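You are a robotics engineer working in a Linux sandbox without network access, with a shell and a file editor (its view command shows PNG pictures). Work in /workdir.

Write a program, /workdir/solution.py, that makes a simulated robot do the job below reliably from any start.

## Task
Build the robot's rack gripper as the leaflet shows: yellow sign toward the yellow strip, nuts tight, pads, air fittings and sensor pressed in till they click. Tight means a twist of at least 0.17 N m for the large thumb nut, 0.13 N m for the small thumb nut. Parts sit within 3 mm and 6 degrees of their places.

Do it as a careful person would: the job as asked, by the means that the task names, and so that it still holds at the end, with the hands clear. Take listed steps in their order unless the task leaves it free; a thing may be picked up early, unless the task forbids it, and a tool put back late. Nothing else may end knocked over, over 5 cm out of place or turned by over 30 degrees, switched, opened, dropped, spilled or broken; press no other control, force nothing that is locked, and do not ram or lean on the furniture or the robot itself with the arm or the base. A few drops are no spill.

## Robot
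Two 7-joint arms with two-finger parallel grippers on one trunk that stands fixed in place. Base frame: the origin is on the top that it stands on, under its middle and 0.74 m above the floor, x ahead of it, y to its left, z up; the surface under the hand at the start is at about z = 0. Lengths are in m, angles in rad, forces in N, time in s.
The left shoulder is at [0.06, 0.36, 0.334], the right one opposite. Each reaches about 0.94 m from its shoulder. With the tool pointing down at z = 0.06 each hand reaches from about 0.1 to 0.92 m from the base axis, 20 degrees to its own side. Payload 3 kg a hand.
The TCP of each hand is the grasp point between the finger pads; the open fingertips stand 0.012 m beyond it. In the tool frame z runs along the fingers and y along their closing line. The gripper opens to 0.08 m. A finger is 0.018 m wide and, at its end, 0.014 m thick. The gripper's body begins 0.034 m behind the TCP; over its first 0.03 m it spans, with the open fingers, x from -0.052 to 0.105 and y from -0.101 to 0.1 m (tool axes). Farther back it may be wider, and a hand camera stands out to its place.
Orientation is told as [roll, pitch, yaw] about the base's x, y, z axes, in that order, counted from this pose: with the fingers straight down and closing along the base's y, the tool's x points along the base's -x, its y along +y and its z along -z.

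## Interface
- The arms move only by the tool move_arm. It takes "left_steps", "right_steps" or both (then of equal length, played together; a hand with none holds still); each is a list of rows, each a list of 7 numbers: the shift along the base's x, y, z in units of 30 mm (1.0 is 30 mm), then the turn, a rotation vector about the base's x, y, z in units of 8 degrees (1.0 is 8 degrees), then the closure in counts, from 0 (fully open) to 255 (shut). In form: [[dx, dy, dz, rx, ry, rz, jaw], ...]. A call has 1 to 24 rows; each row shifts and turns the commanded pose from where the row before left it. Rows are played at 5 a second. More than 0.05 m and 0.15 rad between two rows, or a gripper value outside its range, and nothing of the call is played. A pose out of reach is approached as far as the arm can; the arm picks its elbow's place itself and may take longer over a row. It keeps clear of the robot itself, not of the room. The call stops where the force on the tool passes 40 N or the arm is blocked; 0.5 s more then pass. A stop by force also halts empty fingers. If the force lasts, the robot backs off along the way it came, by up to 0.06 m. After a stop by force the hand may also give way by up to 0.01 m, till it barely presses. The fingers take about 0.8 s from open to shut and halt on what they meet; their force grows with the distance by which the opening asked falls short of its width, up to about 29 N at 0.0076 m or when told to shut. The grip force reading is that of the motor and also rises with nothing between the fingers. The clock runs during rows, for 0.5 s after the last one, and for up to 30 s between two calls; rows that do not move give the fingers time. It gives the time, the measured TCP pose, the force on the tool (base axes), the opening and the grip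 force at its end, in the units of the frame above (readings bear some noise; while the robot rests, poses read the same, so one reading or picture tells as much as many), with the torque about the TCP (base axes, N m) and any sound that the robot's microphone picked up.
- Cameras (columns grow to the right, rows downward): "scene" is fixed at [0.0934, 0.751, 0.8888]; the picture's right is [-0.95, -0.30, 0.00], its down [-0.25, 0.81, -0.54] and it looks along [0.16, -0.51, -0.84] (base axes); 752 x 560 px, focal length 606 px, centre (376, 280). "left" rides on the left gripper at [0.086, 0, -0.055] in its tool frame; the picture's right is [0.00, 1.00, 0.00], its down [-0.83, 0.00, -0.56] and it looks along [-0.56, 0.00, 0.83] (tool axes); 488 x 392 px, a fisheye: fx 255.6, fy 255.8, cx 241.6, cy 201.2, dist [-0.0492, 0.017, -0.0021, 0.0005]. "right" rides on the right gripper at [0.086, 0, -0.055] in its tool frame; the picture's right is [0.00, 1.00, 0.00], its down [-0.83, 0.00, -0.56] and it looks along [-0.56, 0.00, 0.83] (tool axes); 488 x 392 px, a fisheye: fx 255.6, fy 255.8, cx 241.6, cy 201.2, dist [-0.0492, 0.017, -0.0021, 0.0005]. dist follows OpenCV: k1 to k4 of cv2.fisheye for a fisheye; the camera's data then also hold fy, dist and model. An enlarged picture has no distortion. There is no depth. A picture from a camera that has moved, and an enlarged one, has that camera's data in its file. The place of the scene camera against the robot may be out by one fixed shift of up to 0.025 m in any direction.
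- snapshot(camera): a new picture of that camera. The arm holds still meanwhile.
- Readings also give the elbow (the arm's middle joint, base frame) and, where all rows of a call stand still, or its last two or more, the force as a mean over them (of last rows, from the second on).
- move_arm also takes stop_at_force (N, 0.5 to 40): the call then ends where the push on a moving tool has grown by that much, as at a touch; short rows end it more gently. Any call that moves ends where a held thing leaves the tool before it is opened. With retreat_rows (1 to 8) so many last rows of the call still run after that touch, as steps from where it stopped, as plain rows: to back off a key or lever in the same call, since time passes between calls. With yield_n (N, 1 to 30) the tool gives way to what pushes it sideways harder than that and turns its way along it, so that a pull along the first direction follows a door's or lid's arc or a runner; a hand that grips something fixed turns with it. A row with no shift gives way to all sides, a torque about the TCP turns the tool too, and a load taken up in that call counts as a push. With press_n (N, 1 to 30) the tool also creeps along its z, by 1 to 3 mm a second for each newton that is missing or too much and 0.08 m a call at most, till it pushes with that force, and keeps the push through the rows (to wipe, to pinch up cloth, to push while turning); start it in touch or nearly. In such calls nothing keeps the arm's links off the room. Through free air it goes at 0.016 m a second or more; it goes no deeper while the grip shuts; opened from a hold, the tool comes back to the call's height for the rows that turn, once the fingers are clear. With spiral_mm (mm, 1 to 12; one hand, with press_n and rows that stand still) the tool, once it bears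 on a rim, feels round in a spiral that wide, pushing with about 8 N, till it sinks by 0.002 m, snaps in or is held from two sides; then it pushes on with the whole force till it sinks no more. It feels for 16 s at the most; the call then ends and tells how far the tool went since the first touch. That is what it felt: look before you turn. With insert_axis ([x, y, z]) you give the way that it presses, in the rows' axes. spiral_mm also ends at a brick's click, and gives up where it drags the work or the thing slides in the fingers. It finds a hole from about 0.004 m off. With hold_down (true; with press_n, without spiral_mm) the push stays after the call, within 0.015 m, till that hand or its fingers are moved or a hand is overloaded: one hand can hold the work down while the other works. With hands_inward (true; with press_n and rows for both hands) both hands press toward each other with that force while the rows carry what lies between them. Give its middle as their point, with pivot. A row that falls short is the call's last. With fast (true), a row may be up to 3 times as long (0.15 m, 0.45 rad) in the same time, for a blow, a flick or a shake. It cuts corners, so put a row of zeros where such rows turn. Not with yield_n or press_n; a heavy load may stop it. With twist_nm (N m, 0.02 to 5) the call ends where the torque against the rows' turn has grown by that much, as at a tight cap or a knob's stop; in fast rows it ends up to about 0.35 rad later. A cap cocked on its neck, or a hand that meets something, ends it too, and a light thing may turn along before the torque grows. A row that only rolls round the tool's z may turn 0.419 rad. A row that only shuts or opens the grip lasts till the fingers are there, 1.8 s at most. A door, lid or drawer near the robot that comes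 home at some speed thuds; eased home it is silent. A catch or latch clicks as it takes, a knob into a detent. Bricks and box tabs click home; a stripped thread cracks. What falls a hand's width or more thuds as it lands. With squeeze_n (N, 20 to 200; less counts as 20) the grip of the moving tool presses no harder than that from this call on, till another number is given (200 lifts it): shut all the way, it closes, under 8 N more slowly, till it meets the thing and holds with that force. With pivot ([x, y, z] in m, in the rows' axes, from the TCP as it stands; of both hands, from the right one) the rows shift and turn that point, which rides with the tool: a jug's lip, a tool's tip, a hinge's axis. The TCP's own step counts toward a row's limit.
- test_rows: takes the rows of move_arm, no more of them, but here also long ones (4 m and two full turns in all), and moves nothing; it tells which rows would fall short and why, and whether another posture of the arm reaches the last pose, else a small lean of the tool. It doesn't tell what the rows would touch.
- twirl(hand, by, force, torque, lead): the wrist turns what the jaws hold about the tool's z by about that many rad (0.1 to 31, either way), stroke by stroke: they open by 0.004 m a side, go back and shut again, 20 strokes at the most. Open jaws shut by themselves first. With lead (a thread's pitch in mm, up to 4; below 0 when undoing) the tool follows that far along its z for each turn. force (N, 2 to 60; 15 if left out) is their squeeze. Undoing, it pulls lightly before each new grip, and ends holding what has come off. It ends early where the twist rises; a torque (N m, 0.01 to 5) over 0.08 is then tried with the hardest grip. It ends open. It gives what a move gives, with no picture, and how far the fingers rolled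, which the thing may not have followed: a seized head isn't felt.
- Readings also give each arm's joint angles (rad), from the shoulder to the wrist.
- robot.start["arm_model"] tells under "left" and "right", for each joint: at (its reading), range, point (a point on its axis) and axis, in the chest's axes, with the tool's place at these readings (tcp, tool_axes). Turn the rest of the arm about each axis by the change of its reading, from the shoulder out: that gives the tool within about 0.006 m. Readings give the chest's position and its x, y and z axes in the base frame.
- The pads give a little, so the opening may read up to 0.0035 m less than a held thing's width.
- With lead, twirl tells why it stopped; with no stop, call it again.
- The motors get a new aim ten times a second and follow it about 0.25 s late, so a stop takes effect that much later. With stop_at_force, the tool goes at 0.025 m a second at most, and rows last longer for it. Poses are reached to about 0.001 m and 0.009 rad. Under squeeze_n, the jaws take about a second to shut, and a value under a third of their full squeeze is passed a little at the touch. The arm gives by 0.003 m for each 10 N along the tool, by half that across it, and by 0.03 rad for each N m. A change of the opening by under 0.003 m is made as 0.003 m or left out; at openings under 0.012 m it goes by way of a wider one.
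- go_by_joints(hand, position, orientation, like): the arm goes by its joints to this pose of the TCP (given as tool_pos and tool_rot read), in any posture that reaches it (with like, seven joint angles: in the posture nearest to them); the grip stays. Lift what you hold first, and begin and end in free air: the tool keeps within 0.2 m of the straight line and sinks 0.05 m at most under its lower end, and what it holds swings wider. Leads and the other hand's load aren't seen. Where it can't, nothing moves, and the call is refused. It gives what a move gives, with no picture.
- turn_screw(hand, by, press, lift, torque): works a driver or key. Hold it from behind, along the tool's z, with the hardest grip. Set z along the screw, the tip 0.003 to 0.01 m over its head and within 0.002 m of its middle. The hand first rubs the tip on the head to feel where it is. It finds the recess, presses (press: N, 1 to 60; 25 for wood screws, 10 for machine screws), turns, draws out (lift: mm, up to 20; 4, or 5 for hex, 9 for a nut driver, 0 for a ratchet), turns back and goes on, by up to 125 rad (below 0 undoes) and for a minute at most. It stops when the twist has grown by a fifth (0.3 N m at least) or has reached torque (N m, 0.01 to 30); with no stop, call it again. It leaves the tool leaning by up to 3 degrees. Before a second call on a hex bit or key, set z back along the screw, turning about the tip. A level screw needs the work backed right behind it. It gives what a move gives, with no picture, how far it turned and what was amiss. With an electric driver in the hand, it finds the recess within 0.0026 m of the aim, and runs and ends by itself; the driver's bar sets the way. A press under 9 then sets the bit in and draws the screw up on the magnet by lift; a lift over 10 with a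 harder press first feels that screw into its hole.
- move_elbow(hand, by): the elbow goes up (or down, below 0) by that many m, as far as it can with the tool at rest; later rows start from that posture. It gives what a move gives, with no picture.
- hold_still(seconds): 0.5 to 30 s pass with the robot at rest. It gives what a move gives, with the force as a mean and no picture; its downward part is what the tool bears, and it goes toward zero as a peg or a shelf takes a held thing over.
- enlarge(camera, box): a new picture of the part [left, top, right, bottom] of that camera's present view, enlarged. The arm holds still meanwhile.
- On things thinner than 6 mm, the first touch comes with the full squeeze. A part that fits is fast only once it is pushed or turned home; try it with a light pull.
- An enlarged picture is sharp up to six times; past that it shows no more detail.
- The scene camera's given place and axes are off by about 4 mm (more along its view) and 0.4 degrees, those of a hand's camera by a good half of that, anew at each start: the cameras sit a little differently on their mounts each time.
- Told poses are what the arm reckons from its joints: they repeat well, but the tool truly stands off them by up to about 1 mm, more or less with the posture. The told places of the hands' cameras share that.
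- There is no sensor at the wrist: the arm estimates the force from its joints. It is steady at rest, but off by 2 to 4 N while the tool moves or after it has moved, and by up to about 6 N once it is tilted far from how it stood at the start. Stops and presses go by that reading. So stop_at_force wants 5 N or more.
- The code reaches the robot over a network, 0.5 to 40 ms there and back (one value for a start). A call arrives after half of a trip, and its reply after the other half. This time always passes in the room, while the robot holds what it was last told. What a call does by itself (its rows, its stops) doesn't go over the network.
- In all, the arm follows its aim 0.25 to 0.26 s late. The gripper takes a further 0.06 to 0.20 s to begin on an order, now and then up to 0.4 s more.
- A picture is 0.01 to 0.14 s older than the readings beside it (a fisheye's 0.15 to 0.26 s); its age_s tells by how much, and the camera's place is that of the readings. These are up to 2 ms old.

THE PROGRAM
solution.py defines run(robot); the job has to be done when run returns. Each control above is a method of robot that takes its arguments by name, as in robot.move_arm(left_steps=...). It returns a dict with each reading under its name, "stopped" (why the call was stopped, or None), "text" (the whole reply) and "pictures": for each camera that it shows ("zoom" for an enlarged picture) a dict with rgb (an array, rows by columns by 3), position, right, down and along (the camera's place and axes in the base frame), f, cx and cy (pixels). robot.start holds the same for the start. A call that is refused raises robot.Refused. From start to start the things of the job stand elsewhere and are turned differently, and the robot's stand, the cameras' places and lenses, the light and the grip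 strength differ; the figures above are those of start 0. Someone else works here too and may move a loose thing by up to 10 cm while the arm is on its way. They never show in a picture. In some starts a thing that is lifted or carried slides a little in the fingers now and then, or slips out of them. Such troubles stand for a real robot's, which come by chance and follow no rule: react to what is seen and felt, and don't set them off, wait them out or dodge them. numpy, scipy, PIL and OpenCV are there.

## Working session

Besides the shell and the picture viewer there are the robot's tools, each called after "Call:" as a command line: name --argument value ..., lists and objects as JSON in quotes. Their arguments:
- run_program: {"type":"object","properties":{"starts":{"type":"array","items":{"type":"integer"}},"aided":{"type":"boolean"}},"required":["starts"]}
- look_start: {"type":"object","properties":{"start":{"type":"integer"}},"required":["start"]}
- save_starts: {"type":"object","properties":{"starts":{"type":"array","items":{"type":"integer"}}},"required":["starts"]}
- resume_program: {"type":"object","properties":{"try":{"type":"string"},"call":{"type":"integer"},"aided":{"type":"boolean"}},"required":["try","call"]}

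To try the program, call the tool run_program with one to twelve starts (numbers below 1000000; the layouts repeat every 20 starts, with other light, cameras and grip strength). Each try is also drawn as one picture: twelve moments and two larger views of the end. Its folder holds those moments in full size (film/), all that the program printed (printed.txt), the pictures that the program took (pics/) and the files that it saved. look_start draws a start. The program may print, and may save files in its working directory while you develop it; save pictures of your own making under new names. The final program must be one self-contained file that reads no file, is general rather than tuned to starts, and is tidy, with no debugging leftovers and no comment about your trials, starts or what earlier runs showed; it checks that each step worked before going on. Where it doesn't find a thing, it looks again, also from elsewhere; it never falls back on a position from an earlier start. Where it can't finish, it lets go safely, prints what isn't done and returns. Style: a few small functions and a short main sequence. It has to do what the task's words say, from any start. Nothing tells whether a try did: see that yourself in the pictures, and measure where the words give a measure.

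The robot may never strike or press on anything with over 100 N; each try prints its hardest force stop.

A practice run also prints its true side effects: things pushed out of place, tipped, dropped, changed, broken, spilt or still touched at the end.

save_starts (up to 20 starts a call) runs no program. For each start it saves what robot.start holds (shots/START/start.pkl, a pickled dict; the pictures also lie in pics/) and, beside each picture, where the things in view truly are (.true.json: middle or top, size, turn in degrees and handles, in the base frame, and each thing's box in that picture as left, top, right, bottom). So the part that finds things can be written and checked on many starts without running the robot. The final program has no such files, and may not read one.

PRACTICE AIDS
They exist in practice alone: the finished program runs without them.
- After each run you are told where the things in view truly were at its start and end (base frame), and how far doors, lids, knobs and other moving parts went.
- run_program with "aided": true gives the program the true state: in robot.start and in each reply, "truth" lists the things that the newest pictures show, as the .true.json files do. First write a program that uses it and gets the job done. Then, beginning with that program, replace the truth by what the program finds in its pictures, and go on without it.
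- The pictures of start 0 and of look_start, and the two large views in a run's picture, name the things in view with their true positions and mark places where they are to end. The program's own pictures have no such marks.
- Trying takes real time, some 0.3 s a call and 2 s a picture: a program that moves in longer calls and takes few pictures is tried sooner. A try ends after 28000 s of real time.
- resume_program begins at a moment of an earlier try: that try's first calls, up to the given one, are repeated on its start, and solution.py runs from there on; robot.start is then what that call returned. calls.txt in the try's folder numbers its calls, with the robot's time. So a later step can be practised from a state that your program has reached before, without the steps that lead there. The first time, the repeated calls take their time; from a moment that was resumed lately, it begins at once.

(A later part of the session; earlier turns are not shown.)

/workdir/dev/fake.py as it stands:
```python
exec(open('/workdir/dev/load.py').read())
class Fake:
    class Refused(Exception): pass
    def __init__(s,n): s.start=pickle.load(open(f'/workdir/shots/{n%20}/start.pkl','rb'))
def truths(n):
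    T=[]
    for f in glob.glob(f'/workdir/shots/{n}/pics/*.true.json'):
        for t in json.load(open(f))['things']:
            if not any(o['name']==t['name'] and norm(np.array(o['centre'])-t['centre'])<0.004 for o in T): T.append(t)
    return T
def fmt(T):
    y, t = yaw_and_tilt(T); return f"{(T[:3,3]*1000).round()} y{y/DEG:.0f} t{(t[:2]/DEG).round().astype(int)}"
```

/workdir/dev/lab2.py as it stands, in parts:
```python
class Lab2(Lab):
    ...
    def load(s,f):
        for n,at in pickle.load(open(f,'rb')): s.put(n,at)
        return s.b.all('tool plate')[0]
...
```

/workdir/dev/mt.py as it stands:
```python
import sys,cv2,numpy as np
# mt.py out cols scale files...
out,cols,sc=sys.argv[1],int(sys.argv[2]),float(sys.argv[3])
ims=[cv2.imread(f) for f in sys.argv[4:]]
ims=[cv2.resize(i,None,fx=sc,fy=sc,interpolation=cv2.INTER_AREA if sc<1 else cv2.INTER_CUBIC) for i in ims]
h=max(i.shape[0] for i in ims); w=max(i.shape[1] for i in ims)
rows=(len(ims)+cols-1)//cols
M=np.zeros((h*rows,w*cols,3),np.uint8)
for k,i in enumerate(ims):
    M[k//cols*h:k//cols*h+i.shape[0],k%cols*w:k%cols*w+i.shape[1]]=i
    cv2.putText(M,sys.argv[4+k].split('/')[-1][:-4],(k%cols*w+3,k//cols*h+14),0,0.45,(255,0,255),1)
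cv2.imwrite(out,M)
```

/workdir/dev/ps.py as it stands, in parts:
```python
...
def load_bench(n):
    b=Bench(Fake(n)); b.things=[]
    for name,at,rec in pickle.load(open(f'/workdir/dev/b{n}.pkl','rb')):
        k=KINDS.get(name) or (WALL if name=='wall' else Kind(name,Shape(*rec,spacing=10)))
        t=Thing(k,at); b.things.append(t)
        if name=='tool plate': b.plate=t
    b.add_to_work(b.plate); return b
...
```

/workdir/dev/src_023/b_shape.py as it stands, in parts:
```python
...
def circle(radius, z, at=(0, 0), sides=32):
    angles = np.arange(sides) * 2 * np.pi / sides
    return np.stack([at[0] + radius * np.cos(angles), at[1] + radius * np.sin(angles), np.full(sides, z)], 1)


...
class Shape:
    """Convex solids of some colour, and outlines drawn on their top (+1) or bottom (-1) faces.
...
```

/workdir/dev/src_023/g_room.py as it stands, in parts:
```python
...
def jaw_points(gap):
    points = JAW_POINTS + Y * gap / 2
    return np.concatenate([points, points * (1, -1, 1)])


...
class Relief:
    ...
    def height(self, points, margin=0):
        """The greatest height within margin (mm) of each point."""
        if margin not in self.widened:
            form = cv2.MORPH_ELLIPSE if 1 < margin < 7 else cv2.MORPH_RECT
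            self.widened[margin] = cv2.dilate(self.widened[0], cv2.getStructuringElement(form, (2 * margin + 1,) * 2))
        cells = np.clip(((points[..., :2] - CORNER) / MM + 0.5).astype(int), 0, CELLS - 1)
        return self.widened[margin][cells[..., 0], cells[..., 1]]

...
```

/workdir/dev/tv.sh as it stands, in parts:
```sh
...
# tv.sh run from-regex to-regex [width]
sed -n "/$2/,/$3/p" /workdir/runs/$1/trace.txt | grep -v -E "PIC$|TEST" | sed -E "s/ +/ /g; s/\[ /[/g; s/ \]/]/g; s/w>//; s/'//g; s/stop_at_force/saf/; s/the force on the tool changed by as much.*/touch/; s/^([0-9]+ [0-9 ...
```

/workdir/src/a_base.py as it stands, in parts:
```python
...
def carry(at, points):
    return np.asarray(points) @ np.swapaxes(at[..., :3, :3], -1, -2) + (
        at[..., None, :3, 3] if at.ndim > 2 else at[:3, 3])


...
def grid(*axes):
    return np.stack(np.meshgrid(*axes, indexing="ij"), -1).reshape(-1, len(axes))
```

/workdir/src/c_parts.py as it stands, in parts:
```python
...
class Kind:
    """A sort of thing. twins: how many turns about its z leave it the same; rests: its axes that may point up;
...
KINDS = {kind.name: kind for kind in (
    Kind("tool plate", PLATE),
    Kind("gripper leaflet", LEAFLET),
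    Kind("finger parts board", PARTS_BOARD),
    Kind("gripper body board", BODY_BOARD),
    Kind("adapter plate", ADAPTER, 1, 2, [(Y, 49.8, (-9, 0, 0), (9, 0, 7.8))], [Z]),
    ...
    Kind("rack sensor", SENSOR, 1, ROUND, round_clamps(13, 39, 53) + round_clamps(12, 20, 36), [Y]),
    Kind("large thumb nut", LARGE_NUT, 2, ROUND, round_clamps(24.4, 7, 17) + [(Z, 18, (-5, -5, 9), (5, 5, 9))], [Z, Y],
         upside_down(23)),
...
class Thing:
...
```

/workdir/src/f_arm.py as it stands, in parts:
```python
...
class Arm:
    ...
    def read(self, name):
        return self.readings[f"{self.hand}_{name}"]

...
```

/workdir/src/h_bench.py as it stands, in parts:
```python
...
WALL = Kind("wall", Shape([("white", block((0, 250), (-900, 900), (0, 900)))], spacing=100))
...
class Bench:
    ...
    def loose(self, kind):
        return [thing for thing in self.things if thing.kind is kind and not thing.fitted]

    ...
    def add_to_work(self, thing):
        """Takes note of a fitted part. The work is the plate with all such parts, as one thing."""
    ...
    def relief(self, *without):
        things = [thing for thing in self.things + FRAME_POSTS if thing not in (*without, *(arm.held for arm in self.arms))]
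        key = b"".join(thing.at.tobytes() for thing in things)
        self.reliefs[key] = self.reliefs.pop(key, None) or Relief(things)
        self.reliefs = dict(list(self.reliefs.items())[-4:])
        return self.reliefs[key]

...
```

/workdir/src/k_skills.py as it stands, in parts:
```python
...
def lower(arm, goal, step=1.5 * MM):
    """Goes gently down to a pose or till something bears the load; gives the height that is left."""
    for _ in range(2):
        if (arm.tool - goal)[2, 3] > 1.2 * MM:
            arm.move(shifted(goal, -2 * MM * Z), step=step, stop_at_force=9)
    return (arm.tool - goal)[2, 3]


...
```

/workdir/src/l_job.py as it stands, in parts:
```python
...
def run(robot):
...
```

```bash
cd /workdir/runs/024_start13 && python3 ../../dev/mt.py /tmp/a.png 3 0.9 v096.jpg v097.jpg v098.jpg v099.jpg v100.jpg v094.jpg; cd ../..; for s in 0 2 3; do echo "--- $s"; grep -E "^(== stroke |####|EXTRA|   check_place.*nut)" runs/024_start$s/trace.txt | sed -n '/fasten large/,$p' | sed -E 's/ +/ /g; s/ rss.*//; s/ d \[.*\] z/ z/; s/thumb nut//' | cut -c1-120 | sed -e 's/== stroke cpu 0.0 twist//' | tr '\n' '|' | sed 's/| check/\n check/g; s/|==/\n==/g; s/|###/\n###/g' | head -42; echo; done
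```

```text
--- 0
#### fasten large 
 check_place v82 large  z 0.4 0.91 true[-0.8 0.4 -0.4] tilt0
 check_place v87 large  z 43.9 0.85 true[-0. 0.8 0.1] tilt0
 check_place v88 large  z 43.2 0.93 true[-0.4 0.5 0.8] tilt0| 0.07| -0.03| 0.00| 0.03| 0.00| 0.06| 0.04| 0.02| 0.04| 0.05
 check_place v89 large  z 41.1 0.92 true[-0.5 0.5 0.9] tilt0| 0.04| 0.02| 0.01| -0.02| -0.03| 0.07| 0.06| 0.07| 0.02| -0.03
 check_place v90 large  z 38.9 0.91 true[-0.2 0.4 0.1] tilt0| 0.00| -0.02| 0.00| 0.03| -0.02| 0.16| 0.40| 0.03| 0.30| 0.26
 check_place v91 large  z 37.9 0.92 true[0.1 0.1 0.1] tilt0|EXTRA strokes| 0.27| 0.11| 0.20
#### fasten large 
 check_place v92 large  z 0.4 0.81 true[ 0.3 0. -0.4] tilt0
 check_place v97 large  z 43.9 0.84 true[-0.3 -0.2 0.1] tilt0
 check_place v98 large  z 43.6 0.92 true[-0.3 -0.3 0.4] tilt0| 0.03| -0.04| 0.03| -0.09| 0.00| -0.05| 0.04| 0.06| 0.05| 0.08
 check_place v99 large  z 42.6 0.83 true[-0.4 -0.3 0.4] tilt0| -0.02| 0.00| 0.02| 0.00| -0.05| 0.03| -0.03| 0.01| -0.06| 0.04
 check_place v100 large  z 41.7 0.83 true[-0.2 -0.2 0.3] tilt0| 0.01| -0.04| -0.09| -0.08| 0.00| 0.08| 0.02| -0.04| -0.03| 0.03
 check_place v101 large  z 40.9 0.81 true[-0.1 -0.2 0.1] tilt0| 0.00| 0.02| -0.03| -0.04| 0.02| -0.03| 0.01| 0.04| 0.02| -0.01
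 check_place v102 large  z 39.6 0.8 true[-0.1 -0.2 0.4] tilt0| 0.03| -0.02| -0.02| -0.10| 0.00| -0.04| -0.02| 0.01| 0.01| -0.06
 check_place v103 large  z 38.4 0.79 true[ 0. -0.1 0.6] tilt0| -0.04| -0.02| 0.08| 0.01| 0.14| 0.01| 0.01| -0.10| 0.02| 0.02
 check_place v104 large  z 37.5 0.81 true[ 0.1 -0.1 0.5] tilt0| -0.02| 0.04| 0.11| 0.11| 0.19| 0.17| 0.20| 0.25| 0.12| 0.15
 check_place v105 large  z 37.5 0.8 true[-0.3 0.1 0.5] tilt0| 0.04| 0.23| 0.30
 check_place v106 large  z 37.5 0.81 true[-0.1 0.2 0.5] tilt0|EXTRA strokes| 0.35| 0.33| 0.28
#### fasten gripper finger
#### recover Trouble("the gripper finger doesn't sit in the hand as it should")
#### fasten gripper finger
#### fasten gripper finger
#### fasten small 
 check_place v125 small  z 1.0 0.88 true[-0.4 0.3 -1. ] tilt0
 check_place v130 small  z 85.9 0.91 true[-1. 0.4 -0.9] tilt0
 check_place v131 small  z 84.6 0.89 true[-0.5 -0. 0.4] tilt0| 0.02| -0.11| -0.01| -0.06| -0.01| -0.02| 0.02| -0.02| 0.01| -0.01
 check_place v132 small  z 84.6 0.39 true[-0.5 -0. -2.6] tilt0
#### recover Missing("the small  isn't where it should be")
#### fasten small 
 check_place v160 small  z 0.7 0.87 true[-0.3 0.1 -0.7] tilt0
#### recover Trouble('there is no room for the hand as the small  now sits in it')
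#### fasten small 
 check_place v193 small  z 0.4 0.9 true[-0. 0.4 -0.4] tilt0
#### recover Trouble('there is no room for the hand as the small  now sits in it')
#### fasten small 
 check_place v222 small  z 0.6 0.86 true[ 0.2 0.3 -0.6] tilt0
#### recover Trouble('there is no room for the hand as the small  now sits in it')
#### fasten small 
 check_place v255 small  z 0.8 0.85 true[-1.1 0.7 -0.8] tilt0
#### recover Trouble("the small  doesn't go onto its seat")
#### fasten small 

--- 2
#### fasten large 
 check_place v87 large  z 11.6 0.81 true[ 1.1 0.9 -0.6] tilt0
 check_place v92 large  z 43.7 0.93 true[0. 0.4 0.3] tilt0
 check_place v93 large  z 43.8 0.93 true[0.2 0.5 0.2] tilt0| 0.09| 0.01| -0.01| -0.04| 0.01| -0.01| 0.03| 0.02| -0.02| -0.02
 check_place v94 large  z 43.8 0.45 true[-0.5 0.2 -2.8] tilt0| -0.04| -0.01| 0.10| 0.03| -0.03| -0.02| -0.01| -0.04| -0.01| 0.10
 check_place v95 large  z 43.5 0.43 true[-0.2 0. -4.5] tilt0| 0.03| 0.00| -0.03| -0.02| -0.05| 0.00| 0.01| -0.13| 0.17| 0.02
 check_place v96 large  z 43.5 0.41 true[-0.2 1. -5.5] tilt0
#### recover Missing("the large  isn't where it should be")
#### fasten large 
 check_place v123 large  z 0.5 0.82 true[-1.5 -0.2 -0.5] tilt0
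#### recover Trouble('there is no room for the hand as the large  now sits in it')
#### fasten large 
 check_place v153 large  z 0.5 0.86 true[-1.3 -0.7 -0.5] tilt0
#### recover Trouble("the large  doesn't go onto its seat")
#### fasten large 
 check_place v199 large  z 0.5 0.05 true[-35.7 -58.4 -0.5] tilt0
#### recover Missing("the large  isn't where it should be")
#### fasten large 
 check_place v223 large  z 0.3 0.87 true[-0.8 -0.6 -0.3] tilt0
#### recover Trouble("the large  doesn't go onto its seat")
#### fasten large 
 check_place v273 large  z 0.3 0.84 true[ 1.7 0.4 -0.3] tilt0
#### recover Trouble("the large  doesn't go onto its seat")
#### fasten large 
 check_place v320 large  z 0.4 0.84 true[ 1.4 0.8 -0.4] tilt0
#### recover Trouble("the large  doesn't go onto its seat")
#### fasten large 
 check_place v355 large  z 0.5 0.8 true[ 0.6 -0.4 -0.5] tilt0|
--- 3
#### fasten large 
 check_place v109 large  z 11.4 0.83 true[ 1.2 0.7 -0.4] tilt0
 check_place v114 large  z 43.6 0.91 true[-0.8 0.4 0.4] tilt0
 check_place v115 large  z 43.8 0.92 true[-0.7 0.3 0.2] tilt0| 0.00| -0.01| -0.02| -0.02| 0.02| 0.10| 0.00| -0.03| -0.02| -0.02
 check_place v116 large  z 40.9 0.88 true[-0.2 -0.1 1.1] tilt0| -0.02| -0.01| 0.02| -0.02| 0.02| 0.02| 0.01| 0.01| 0.02| 0.13
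 check_place v117 large  z 38.4 0.86 true[-0.2 -0.2 1.6] tilt0| -0.03| -0.07| -0.03| -0.03| 0.04| -0.01| 0.04| 0.56| 0.23
 check_place v118 large  z 36.7 0.84 true[-0.1 -0.2 1.3] tilt0|EXTRA strokes| 0.32| 0.03| 0.23
#### fasten large 
 check_place v119 large  z -1.2 0.91 true[ 0.2 -0.3 1.2] tilt0
 check_place v124 large  z 43.1 0.83 true[0.5 0. 0.9] tilt0
 check_place v125 large  z 43.3 0.89 true[ 0.4 -0. 0.7] tilt0| 0.02| -0.03| 0.01| -0.02| -0.02| 0.04| 0.08| 0.03| -0.02| -0.05
 check_place v126 large  z 41.6 0.77 true[0.6 0. 1.4] tilt0| 0.01| -0.07| 0.02| -0.01| -0.03| 0.14| 0.08| -0.02| -0.03| -0.02
 check_place v127 large  z 40.1 0.76 true[0.6 0. 0.9] tilt0| -0.01| -0.03| -0.01| 0.15| -0.01| -0.03| -0.02| -0.02| 0.03| -0.03
 check_place v128 large  z 38.7 0.75 true[0.5 0. 1.3] tilt0| -0.01| -0.03| 0.11| -0.01| 0.01| 0.09| 0.01| -0.03| 0.01| -0.02
 check_place v129 large  z 37.6 0.79 true[0.5 0. 0.4] tilt0| 0.03| -0.01| 0.00| 0.12| 0.28| 0.13| 0.21| 0.23| 0.30
 check_place v130 large  z 36.9 0.75 true[0. 0.1 1.1] tilt0|EXTRA strokes| 0.32| 0.38| 0.35
#### fasten gripper finger
#### fasten gripper finger
#### fasten small 
 check_place v146 small  z 11.8 0.83 true[-0.5 -0.4 -0.8] tilt0
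 check_place v151 small  z 85.3 0.85 true[-0.3 -0.6 -0.3] tilt0
 check_place v152 small  z 84.3 0.9 true[-0.3 -0.6 0.7] tilt0| -0.02| 0.01| -0.05| 0.00| 0.05| -0.02| -0.02| -0.08| -0.06| -0.03
 check_place v153 small  z 84.4 0.45 true[-0.5 -0.8 -1.4] tilt0| 0.07| 0.10| -0.01| -0.02| 0.01| 0.03| 0.08| 0.10| 0.07| -0.01
 check_place v154 small  z 84.4 0.38 true[-0.5 -0.8 -3.4] tilt0
#### recover Missing("the small  isn't where it should be")
#### fasten small 
 check_place v190 small  z 0.9 0.85 true[-0.4 -0.4 -0.9] tilt0
#### recover Trouble('there is no room for the hand as the small  now sits in it')
#### fasten small 
 check_place v212 small  z 0.1 0.03 true[-49.4 -38.8 -0.1] tilt0
#### recover Missing("the small  isn't where it should be")
#### recover Trouble('the left hand gets no good look at [ 0.1 -0.2 0. ]')
#### recover Trouble('the left hand gets no good look at [ 0.1 -0.2 0. ]')
#### recover Trouble('the left hand gets no good look at [ 0.1 -0.2 0. ]')
#### recover Trouble('the left hand gets no good look at [ 0.1 -0.2 0. ]')|
```

View /tmp/a.png

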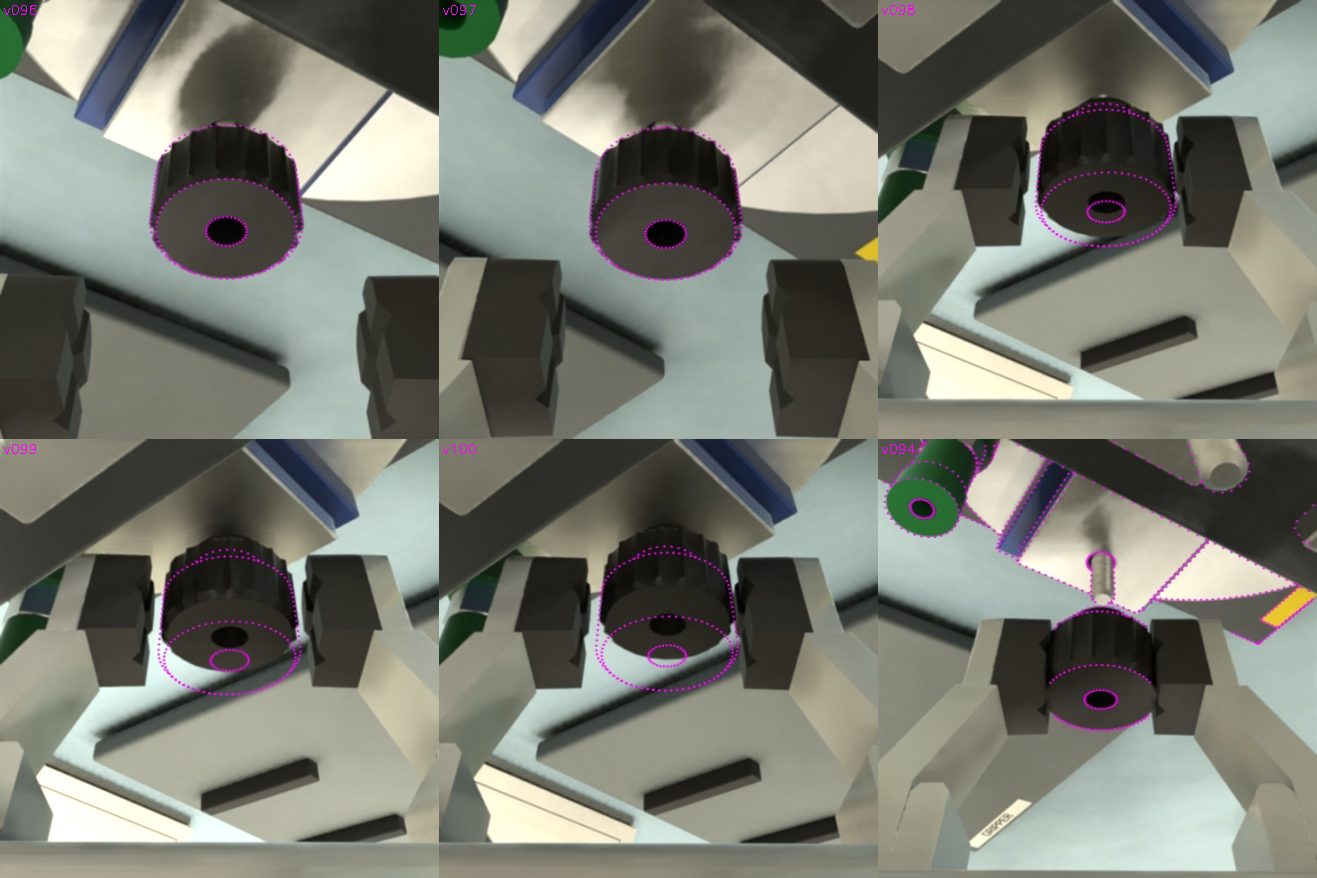

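```bash
cd /workdir && ctx(){ grep -v -E "PIC$" runs/$1/trace.txt | grep -m$5 -B$3 -A$4 -E "$2" | sed -E "s/ +/ /g; s/\[ /[/g; s/ \]/]/g; s/w>//; s/'//g; s/stop_at_force/saf/; s/the force on the tool changed by as much.*/touch/; s/^([0-9]+ [0-9]+s) [a-z_>]*>([a-z_]+>[a-z_]+) /\1 \2 /" | cut -c1-${6:-175}; echo ======; }; declare -f ctx > dev/ctx.sh; ctx 024_start0 "recover.*finger" 9 0 1; ctx 024_start2 "recover.*body" 5 0 1;  ctx 024_start3 "recover.*plate" 6 0 2; ctx 024_start3 "recover.*good look" 12 8 1 260; tail -12 runs/024_start0/trace.txt | cut -c1-260
```

```text
#### fasten gripper finger rss 639 wall 2844
== next_move cpu 0.2 gripper finger right cost 0.01 w6/22 pick [413.8 -49.1 48.2] y-159 t[0 0] place [327.9 189.7 108.8] y96 t[0 0]
879 1585s grip>stay r 1 [388.2 137.6 89.8] y106 t[0 0] F [0.5 -1.7 0.4] Tz 0.14 gap 22.0 
881 1589s travel>follomove r 17 [413.8 -48.7 80.8] y-159 t[0 0] F [-0.7 -2.3 1.6] Tz 0.3 gap 22.0 q[-0.1 0.4 0.8 2.5 -0.7 0.5 -2.3] 
 check_place v107 gripper finger d [0.7 0.4 -0.2] [0.2 0. -0.5] z 11.5 0.73 true[-1.4 -0. 0.] tilt0
883 1593s come_down>move r 12 {saf: 12} [414.9 -48.7 47.9] y-159 t[0 0] F [0.3 -0.7 1.4] Tz 0.1 gap 22.0 
884 1594s grip>stay r 1 [414.9 -48.7 47.8] y-160 t[0 0] F [0.1 -0.9 1.6] Tz 0.11 gap 5.5 
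885 1596s lift>move r 6 [414.6 -49.1 77.5] y-160 t[0 0] F [-0.6 -0.8 -0.6] Tz -0.08 gap 4.8 
 check_hold v108 gripper finger d [1. -0.5 -1.1] [-3.2 3.6 -1.6] z 40.2 0.33 0.19 0.21 0.32 0.19 0.2 0.13 true[-0.2 -1. -19.6] tilt5
#### recover Trouble("the gripper finger doesnt sit in the hand as it should") rss 639 wall 2859
======
330 778s come_down>move l 16 {saf: 12} [311.1 502.3 71.3] y110 t[0 0] F [0.1 0.5 1.9] Tz 0.01 gap 60.3 left hand out of reach, approached as far as the arm can: row 7 (row 7: 
331 779s settle>move l 4 [311.1 502.4 71.3] y110 t[0 0] F [0.1 0.5 1.9] Tz 0.03 gap 60.3 left hand out of reach, approached as far as the arm can: row 1 (row 1: joint 4 at its
332 780s settle>move l 4 [311.1 502.4 71.3] y110 t[0 0] F [0.1 0.5 1.9] Tz 0.03 gap 60.3 left hand out of reach, approached as far as the arm can: row 1 (row 1: joint 4 at its
333 782s grip>stay l 1 [311.1 502.4 71.3] y110 t[0 0] F [0.1 0.4 2.] Tz 0.04 gap 0.0 
334 784s grip>stay l 1 [311.1 502.4 71.2] y110 t[0 0] F [0. 0.4 2.] Tz 0.05 gap 60.3 
#### recover Missing("the gripper body isnt where it should be") rss 790 wall 1721
======
216 578s travel>follomove r 24 [454.4 -50.3 180.] y147 t[0 -14] F [-0.6 0.2 -0.9] Tz 0.02 gap 12.1 q[0.9 0.1 -0.3 2.3 0.4 0.8 -2.2] 
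217 582s travel>follomove r 16 [377.8 114. 98.7] y-135 t[0 -45] F [-2. 0.8 -1.2] Tz 0.01 gap 12.0 q[1. 0.9 -0. 1.3 0.1 1.7 -3.] 
 check_work v56 work d [-1.3 0.8 0.] [0. 0. 0.1] z 0.0 0.62 true[1.8 -1.4 0.5] tilt0
219 584s line_up>move r 6 [377.3 114.6 69.4] y-135 t[0 -45] F [-1.9 0.3 -1.3] Tz 0.01 gap 12.0 
 check_hold v57 red air fitting d [-0.2 0.7 -1.2] [0.8 -0.9 0.1] z 41.9 0.83 0.83 0.35 0.79 0.47 0.45 0.83 true[0.3 0.1 1.6] tilt2
 check_work v57 work d [0. 0. 0.] [0. 0. 0.] z 0.0 0.45 true[1.8 -1.4 0.5] tilt0
#### recover Missing("the tool plate isnt where it should be") rss 667 wall 1471
--
278 727s line_up>move r 6 [377.5 115.1 65.3] y-135 t[0 -44] F [-1.3 0.3 -0.8] Tz 0.03 gap 12.3 
 check_hold v69 red air fitting d [-0.1 0.7 -0.8] [1.3 -1.2 0.1] z 43.1 0.86 0.86 0.39 0.86 0.76 0.42 0.79 true[1.1 -0.2 1.4] tilt2
 check_work v69 work d [1.1 -0.4 0.] [0. 0. -0.3] z 0.0 0.59 true[0.6 -0.7 0.5] tilt0
280 731s line_up>move r 4 [379.1 115.5 57.8] y-135 t[0 -46] F [-2.5 0.7 -1.] Tz 0.14 gap 12.3 
 check_hold v70 red air fitting d [-0.1 0.6 -0.9] [0.2 -0.2 -0.1] z 35.9 0.85 0.85 0.38 0.85 0.82 0.41 0.79 true[0.6 0.4 1.6] tilt0
 check_work v70 work d [0. 0. 0.] [0. 0. 0.] z 0.0 0.49 true[0.6 -0.7 0.5] tilt0
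#### recover Missing("the tool plate isnt where it should be") rss 667 wall 1651
======
1334 2637s follow>move r 19 [465.2 -234.6 326.8] y0 t[0 34] F [0.1 0.5 -0.8] Tz 0.01 gap 39.7 q[0.3 0. -0.1 2. 0.1 1.7 0.2] 
1336 overvietravel>route>can_follow TEST 15 right hand would fall short: row 12, 13, 14, 15 (row 12: joint 2, 7 at its end (1 is at the shoulder); short by 0.015 m and 0.244 rad; another posture of the arm reaches the last pose)
1337 2639s unwind>move r 4 [464.8 -234.7 360.3] y0 t[0 34] F [0. 0.3 -0.1] Tz 0.06 gap 39.7 q[0.3 -0. -0.1 2. 0.1 1.8 0.2] 
1338 2640s overvietravel>unwind r go_by_joints {position: [0.5047531347108748, -0.2926935426393706, 0.41400000000000003], orientation: [0, 0, 0.14990852399823967], like: [0.14990852399823967, -0.03787, 0.08343, 2.15112, 0.00384, 1.0287, 0.26285]} [504.7 -292.6
1340 2644s follow>move r 15 [465.3 115.2 326.6] y0 t[0 34] F [0.3 0.6 -0.3] Tz 0.11 gap 39.7 q[0.5 0.6 0.4 1.3 0.2 1.7 0.8] 
1343 2647s follow>move r 7 [417.6 115.6 409.4] y0 t[0 11] F [0.8 1.2 -0.9] Tz 0.01 gap 39.7 q[0.5 0.2 0.4 1.6 0.1 1.5 0.9] 
1346 2653s travel>follomove r 24 [280.2 -668.3 418.3] y-43 t[0 0] F [0.7 0.3 -0.7] Tz 0.02 gap 39.7 q[-0.3 -0.7 -0.5 2.4 -0.3 1.4 0.1] 
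1347 2654s travel>follomove r 4 [250. -680.2 418.8] y-45 t[0 0] F [0.7 1.3 -0.4] Tz 0.12 gap 39.7 q[-0.4 -0.7 -0.5 2.4 -0.3 1.4 0.1] 
1349 2658s follow>move l 12 [465.4 465.4 327.4] y0 t[0 34] F [-0.1 2.6 -1.1] Tz 0.17 gap 40.1 q[-0.2 -0. 0. 2.1 -0.1 1.7 -0.2] 
1351 inspect>look_round>route>can_follow TEST 12 left hand would fall short: row 12 (row 12: joint 2, 7 at its end (1 is at the shoulder); short by 0.019 m and 0.14 rad; another posture of the arm reaches the last pose)
1352 2690s unwind>move l 4 [465.7 465.5 360.1] y0 t[0 34] F [0. 1.2 -0.9] Tz 0.09 gap 40.1 
1353 2691s look_round>unwind l go_by_joints {position: [0.5061741740049412, 0.41710962007772406, 0.41400000000000003], orientation: [0, 0, 0.12702940342996621], like: [-0.12702940342996621, -0.07453, 0.09861, 2.15129, 0.00785, 1.06343, 0.39759]} [506. 416.8 41
#### recover Trouble(the left hand gets no good look at [0.1 -0.2 0.]) rss 778 wall 4712
1354 2693s lift>move l 4 [506.1 416.8 414.] y7 t[0 0] F [0.6 1.1 -0.1] Tz -0.01 gap 40.1 
1355 2694s grip>stay l 1 [506.1 416.8 414.] y7 t[0 0] F [0.6 1.3 -0.1] Tz -0.03 gap 40.1 
1356 2695s lift>move r 4 [250.3 -679.9 418.7] y-45 t[0 0] F [0. 1.4 -1.1] Tz 0.09 gap 39.7 
1357 2696s grip>stay r 1 [250.3 -679.9 418.7] y-45 t[0 0] F [-0.1 1.4 -1.] Tz 0.09 gap 39.7 
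1359 2700s travel>follomove l 14 [250.3 680.3 420.1] y45 t[0 0] F [0.5 0.7 -0.5] Tz -0.03 gap 40.1 q[-0.3 -0.7 -0.6 2.4 -0.4 1.4 0.1] 
1361 2705s follow>move r 19 [446.2 -279.2 327.7] y-0 t[0 34] F [-0.2 -0.2 -0.6] Tz 0.08 gap 39.7 q[0.2 -0.1 -0. 2.1 0.1 1.7 0.1] 
1364 2708s follow>move r 14 [446.6 70.7 326.9] y-0 t[0 34] F [-0.7 0.4 -0.6] Tz 0.09 gap 39.7 q[0.5 0.4 0.2 1.6 0.3 1.7 0.7] 
1367 2711s follow>move r 7 [398.3 70.2 409.2] y0 t[0 12] F [-0.7 1.4 -0.4] Tz 0.08 gap 39.7 q[0.6 0. 0.3 1.8 0.1 1.4 0.8] 
======
1890 4102s park>travel>follow>move l 13  [250.2 679.5 419.4] y45 t[0 0] F [-0.1  1.9 -2.3] Tz -0.14 gap 40.0 q[-0.5 -0.7 -0.4  2.4 -0.3  1.4 -0. ]  
1892 4107s inspect>look_round>follow>move r 24  [498.3  34.5 226. ] y-39 t[ 0 25] F [-2.4 -3.2  2.9] Tz -0.16 gap 40.0   
1893 4111s inspect>look_round>follow>move r 14  [239.3 349.5 152.4] y-36 t[ 0 34] F [-1.9 -2.6  2.4] Tz -0.18 gap 40.0   
1894 inspect>look_round>_picture>picture PIC
1895 4113s inspect>look_round>unwind>move r 8  [239.3 348.5 360.1] y-36 t[ 0 34] F [-2.4 -3.   3.4] Tz -0.11 gap 40.0   
1896 4116s find_small_parts>inspect>look_round>unwind r go_by_joints {'position': [0.41517816382435535, -0.0834592331526981, 0.4139], 'orientation': [0, 0, 0.6615147834016222], 'like': [0.6615147834016222, -0.03299, 0.07645, 2.19039, 0.00349, 0.98419, 0.281]} 
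1897 4118s free_hands>_lift>lift>move l 4  [250.4 679.4 419.4] y45 t[0 0] F [-0.5  2.1 -2.9] Tz -0.11 gap 40.0   
1898 4119s withdraw>free_hands>grip>stay l 1  [250.4 679.4 419.4] y45 t[0 0] F [-0.5  2.1 -2.9] Tz -0.12 gap 40.0   
1899 4120s free_hands>_lift>lift>move r 4  [415.1 -83.6 414.1] y38 t[0 0] F [-1.5 -2.6  2.5] Tz -0.07 gap 40.0   
1900 4121s withdraw>free_hands>grip>stay r 1  [415.1 -83.6 414.1] y38 t[0 0] F [-1.5 -2.5  2.5] Tz -0.06 gap 40.0   
1902 4123s park>travel>follow>move l 4  [250.6 679.5 420.2] y45 t[0 0] F [-0.1  2.  -1.5] Tz -0.16 gap 40.0 q[-0.5 -0.7 -0.4  2.4 -0.3  1.4  0. ]  
1904 4129s park>travel>follow>move r 24  [ 249.4 -680.1  419.8] y-45 t[0 0] F [-1.6 -2.6  1.7] Tz -0.02 gap 40.0 q[-0.2 -0.8 -0.6  2.4 -0.4  1.4  0.1]  
```

```bash
cd /workdir && python3 dev/mt.py /tmp/a.png 3 0.9 runs/024_start0/v107.jpg runs/024_start0/v108.jpg runs/024_start3/v056.jpg runs/024_start3/v057.jpg runs/024_start3/v069.jpg runs/024_start3/v070.jpg; . dev/ctx.sh; ctx 024_start2 "recover.*body" 16 0 1 330 | head -12;  ctx 024_start0 "recover.*finger" 0 22 1 150
```

```text
318 742s lower>move l 24 {saf: 9} [310.2 192.9 38.9] y-83 t[0 4] F [-0.5 1.4 -0.9] Tz 0.06 gap 49.3 STOP touch
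319 744s grip>stay l 1 [310.2 192.9 39.] y-83 t[0 4] F [-0.1 0.7 0.6] Tz 0.07 gap 66.3 
320 745s lift>move l 6 [310.1 193. 68.6] y-83 t[0 4] F [0.6 1.8 -0.9] Tz 0.04 gap 66.3 
 check_place v75 adapter plate d [-0.2 -0.2 0.5] [-0.3 0. -0.2] z 24.8 0.95 true[0.3 -0.5 -0.7] tilt0
#### fasten gripper body rss 635 wall 1674
322 766s unwind>move l 10 [309.8 193.1 360.2] y-83 t[0 4] F [2.2 -0.2 0.1] Tz 0.03 gap 66.3 
323 768s use>unwind l go_by_joints {position: [0.4906432189830729, 0.22933806855021954, 0.4141], orientation: [0, 0, -0.29437064612027053], like: [0.29437064612027053, 0.12182, 0.08762, 2.00242, -0.01239, 1.01805, 0.22742]} [490.5 228.9 414.2] y-17 t[0 0] F [-0.3 0.7 1.4] Tz 0.07 gap 66.3 
== next_move cpu 14.8 gripper body left cost 2.20 w44/60 pick [311.4 502.2 41.7] y111 t[0 0] place [310. 193.7 63.3] y-173 t[0 0]
326 770s grip>stay l 1 [490.3 228.9 414.3] y-17 t[0 0] F [-0.2 0.7 1.3] Tz 0.05 gap 60.3 
328 776s travel>follomove l 24 [311.6 502.7 91.9] y110 t[0 0] F [1.7 0.4 1.5] Tz 0.04 gap 60.3 q[0.3 -0.2 -1. 3. -0.6 0.3 1.8] 
 check_place v76 gripper body d [0.4 -0.3 0.9] [0. 0.1 -0.] z 11.6 0.83 true[0.3 1.1 -0.1] tilt0
330 778s come_down>move l 16 {saf: 12} [311.1 502.3 71.3] y110 t[0 0] F [0.1 0.5 1.9] Tz 0.01 gap 60.3 left hand out of reach, approached as far as the arm can: row 7 (row 7: the arm would meet the robots body; short by 0.003 m and 0.0 rad) 
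#### recover Trouble("the gripper finger doesnt sit in the hand as it should") rss 639 wall 2859
887 1598s lift>move l 4 [250.4 679. 419.7] y45 t[0 0] F [-2. 1.4 -0.9] Tz -0.07 gap 60.9 
888 1599s grip>stay l 1 [250.4 679. 419.7] y45 t[0 0] F [-2. 1.3 -0.9] Tz -0.08 gap 39.8 
889 1601s lift>move r 6 [415.3 -48.9 107.5] y-160 t[0 0] F [1.1 -2. 0.4] Tz -0.08 gap 4.8 
891 1603s travel>follomove r 4 [414. -49. 78.2] y-160 t[0 0] F [-0.1 -1.2 0.7] Tz 0.04 gap 4.8 q[-0.1 0.4 0.8 2.4 -0.7 0.5 -2.3] 
892 1605s put_back>move r 9 {saf: 12} [415.9 -48.4 66.] y-160 t[0 0] F [0.1 -1.7 1.9] Tz 0.08 gap 4.8 STOP touch
893 1606s lower>move r 17 {saf: 9} [415. -48.6 65.9] y-160 t[0 0] F [0.7 -1.2 1.1] Tz 0.11 gap 4.8 STOP touch
894 1608s lower>move r 17 {saf: 9} [415.2 -48.5 65.9] y-160 t[0 0] F [0.8 -1.6 1.] Tz 0.15 gap 4.8 STOP touch
895 1609s grip>stay r 1 [415.2 -48.5 65.9] y-160 t[0 0] F [0.9 -1.3 0.2] Tz 0.15 gap 22.0 
896 1611s lift>move r 6 [415. -48.6 98.5] y-160 t[0 0] F [-0.4 -1.9 1.4] Tz -0.04 gap 22.0 
897 1612s lift>move r 4 [415. -48.6 98.6] y-160 t[0 0] F [-0.4 -1.9 1.5] Tz -0.05 gap 22.0 
898 1614s grip>stay r 1 [415. -48.6 98.5] y-160 t[0 0] F [-0.5 -1.9 1.5] Tz -0.04 gap 39.8 
900 1620s look_round>follomove r 24 [434.2 -1.3 158.5] y55 t[0 33] F [-0.9 -1.3 0.9] Tz -0.1 gap 39.8 
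901 1621s look_round>follomove r 4 [433.9 0.5 160.1] y49 t[0 34] F [0.1 -1.9 1.] Tz -0.11 gap 39.8 
904 1626s look_round>follomove r 19 [380.8 4.7 158.6] y-52 t[0 0] F [-0.3 -1.8 2.5] Tz -0.01 gap 39.8 
907 1632s look_round>follomove r 23 [407.1 -73.3 158.8] y89 t[0 0] F [-0.4 -1.6 0.4] Tz -0.05 gap 39.8 
910 1638s look_round>follomove r 23 [436.5 2.7 158.5] y-131 t[0 0] F [0.7 -2.2 1.8] Tz 0.06 gap 39.8 
== recognise cpu 13.2 gripper finger [406.5 -30.9 33.9] tilt0 true[-0.5 -0.1 1.1] tilt0
#### fasten gripper finger rss 639 wall 2918
== next_move cpu 0.1 gripper finger right cost 0.00 w6/22 pick [413.4 -49.7 46.9] y-160 t[0 0] place [327.9 189.7 108.8] y96 t[0 0]
914 1658s grip>stay r 1 [436.4 2.7 158.4] y-131 t[0 0] F [0.6 -2.2 1.8] Tz 0.06 gap 22.0 
916 1660s travel>follomove r 8 [413.4 -49.9 79.5] y-160 t[0 0] F [0.2 -2.6 1.8] Tz 0.22 gap 22.0 q[0.3 0.3 0.4 2.5 -0.3 0.4 -2.5] 
 check_place v113 gripper finger d [-0. 0.2 0.] [-0.2 -0.1 0.1] z 10.5 0.82 true[-0.5 -0.3 1.] tilt0
======
```

View /tmp/a.png

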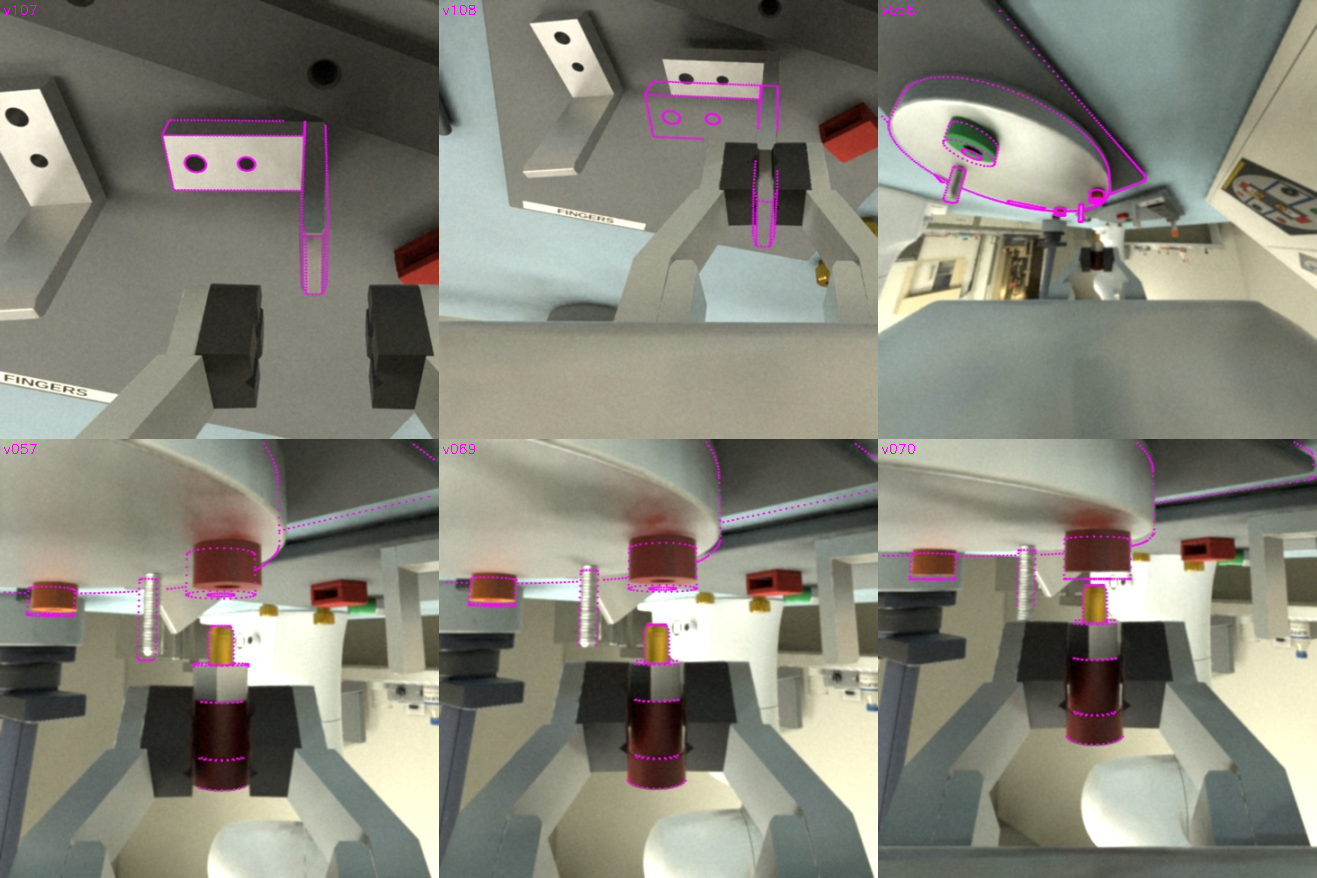

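```bash
cd /workdir && cat > dev/bv.py <<'EOF'
_n=__name__; __name__='x'; exec(open('/workdir/dev/ps.py').read()); __name__=_n
def bench_of(run,k):
    S=pickle.load(open(f'/workdir/runs/{run}/states.pkl','rb'))[k]; b=Bench(Fake(int(run.split('start')[1]))); b.things=[]
    for name,at,fitted,rec in S['things']:
        kd=KINDS.get(name) or (WALL if name=='wall' else Kind(name,Shape(*rec,spacing=10)))
        t=Thing(kd,at); t.fitted=fitted; b.things.append(t)
        if name=='tool plate': b.plate=t
    b.add_to_work(b.plate)
    for a,m in zip(b.arms,S['mounts']): a.mount=m
    return b
def top_view(b,c,half=0.06,size=400,tools=()):
    R=b.relief(); P=grid(np.linspace(half,-half,size),np.linspace(half,-half,size),[0])+np.append(c[:2],0)
    h=R.height(P).reshape(size,size); im=cv2.applyColorMap(np.clip(h/0.06*255,0,255).astype(np.uint8),cv2.COLORMAP_TURBO)
    px=lambda p:tuple(np.round((half-(p[:2]-c[:2]))[::-1]/2/half*size).astype(int).tolist())
    for t in b.things:
        if t.kind.small:
            for p in carry(t.at,t.shape.edge[t.shape.sharp]): cv2.circle(im,px(p),0,(255,255,255),-1)
    for T,g in tools:
        for p in carry(T,jaw_points(g)[jaw_points(g)[:,2]>0]): cv2.circle(im,px(p),1,(255,0,255),-1)
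    return im
EOF
cat > /tmp/t.py <<'EOF'
_n=__name__; __name__='x'; exec(open('/workdir/dev/bv.py').read())
ims=[]
for b,name in [(bench_of('024_start1',-1),'red air fitting'),(load_bench(4),'red air fitting'),(load_bench(5),'red air fitting'),(load_bench(4),'finger pad'),(load_bench(8),'finger pad'),(load_bench(10),'finger pad')]:
    for t in b.loose(KINDS[name]):
        print(name,(t.middle*1000).round(),t.at[:3,:3].round(2).tolist()); ims.append(top_view(b,t.middle,size=330))
cv2.imwrite('/tmp/a.png',np.vstack([np.hstack(ims[i:i+3]) for i in (0,3,6)]))
EOF
OPENBLAS_NUM_THREADS=1 python3 /tmp/t.py
```

```text
red air fitting [418. -58.  18.] [[0.9, 0.09, 0.42], [0.43, -0.01, -0.9], [-0.08, 1.0, -0.05]]
red air fitting [421.  -3.  18.] [[-0.97, -0.14, -0.21], [-0.21, -0.01, 0.98], [-0.14, 0.99, -0.02]]
red air fitting [413.  15.  19.] [[-0.72, -0.16, 0.67], [0.65, 0.16, 0.74], [-0.22, 0.97, -0.01]]
finger pad [373. -27.  18.] [[-0.96, -0.0, -0.28], [-0.28, -0.01, 0.96], [-0.01, 1.0, 0.01]]
finger pad [455.  85.  10.] [[0.99, 0.16, 0.01], [0.16, -0.99, -0.0], [0.01, 0.0, -1.0]]
finger pad [346. -18.   7.] [[-1.0, -0.01, 0.06], [0.06, -0.01, 1.0], [-0.01, 1.0, 0.01]]
finger pad [392. -21.  14.] [[0.83, 0.0, -0.56], [0.49, -0.49, 0.72], [-0.27, -0.87, -0.41]]
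finger pad [ 377. -132.   17.] [[-0.79, -0.01, -0.61], [0.61, -0.02, -0.79], [-0.0, -1.0, 0.02]]
finger pad [406.  92.  10.] [[0.65, 0.76, 0.0], [0.76, -0.65, -0.01], [-0.01, 0.01, -1.0]]
```

View /tmp/a.png

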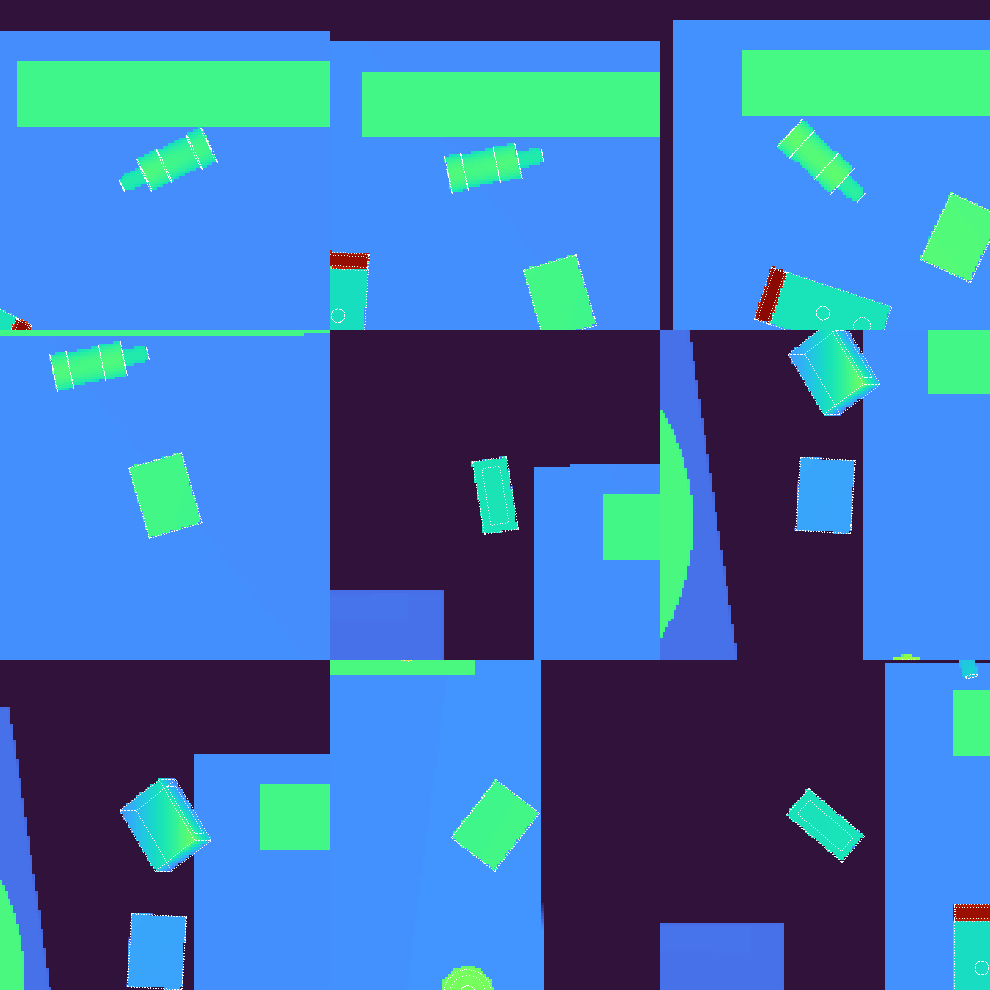

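```bash
cd /workdir && cat dev/runlib.py; ls runs/024_start13/pics | wc -l; ls runs/024_start13/pics | sed -n '300,306p'; du -sh runs/024_start13 runs; df -h /workdir | tail -1; . dev/ctx.sh; grep -n "PIC$" runs/024_start13/trace.txt | sed -n '100,105p'
```

```text
_n=__name__; __name__='x'; exec(open('/workdir/dev/p1.py').read()); __name__=_n
import re
class Run:
    def __init__(s,name):
        s.d='/workdir/runs/'+name; s.S=pickle.load(open(s.d+'/states.pkl','rb')); s.files=sorted(glob.glob(s.d+'/pics/*zoom.png'),key=lambda f:int(os.path.basename(f).split('_')[0]))
        s.pics=[]; gap={'l':.08,'r':.08}; hand='r'
        for l in open(s.d+'/trace.txt'):
            m=re.match(r'\d+ \d+s \S+ ([lr]) .* gap ([-\d.]+)',l)
            if m: hand=m[1]; gap[hand]=float(m[2])/1000
            if l.rstrip().endswith('PIC'): s.pics.append((hand,gap[hand],int(l.split()[0])))
    def state(s,call): return ([x for x in s.S if x['call']<=call] or s.S[:1])[-1]
    def view(s,k):
        f=s.files[k-1]; p=json.load(open(f[:-4]+'.json')); p['rgb']=cv2.imread(f)[:,:,::-1].copy(); h,g,c=s.pics[k-1]
        return View(p,s.state(c)['mounts'][h=='r'],g)
    def bench(s,i,n):
        b=Bench(Fake(n)); st=s.S[i]
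        for name,at,f in st['things']:
            t=Thing(KINDS[name],at); t.fitted=f; b.things.append(t)
            if name=='tool plate': b.things.remove(b.plate); b.plate=t
        b.add_to_work(b.plate)
        for a,m in zip(b.arms,st['mounts']): a.mount=m
        b.busy=b.arms[st['busy']=='right']; return b
658
1500_zoom.png
1503_zoom.json
1503_zoom.png
1506_zoom.json
1506_zoom.png
150_zoom.json
150_zoom.png
109M	runs/024_start13
1.3G	runs
/dev/vda        252G  2.9G   79G   4% /
552:538 w>check_place>_picture>picture PIC
561:546 inspect>look_round>_picture>picture PIC
564:550 inspect>look_round>_picture>picture PIC
566:553 inspect>look_round>_picture>picture PIC
568:556 inspect>look_round>_picture>picture PIC
572:560 survey>overview>_picture>picture PIC
```

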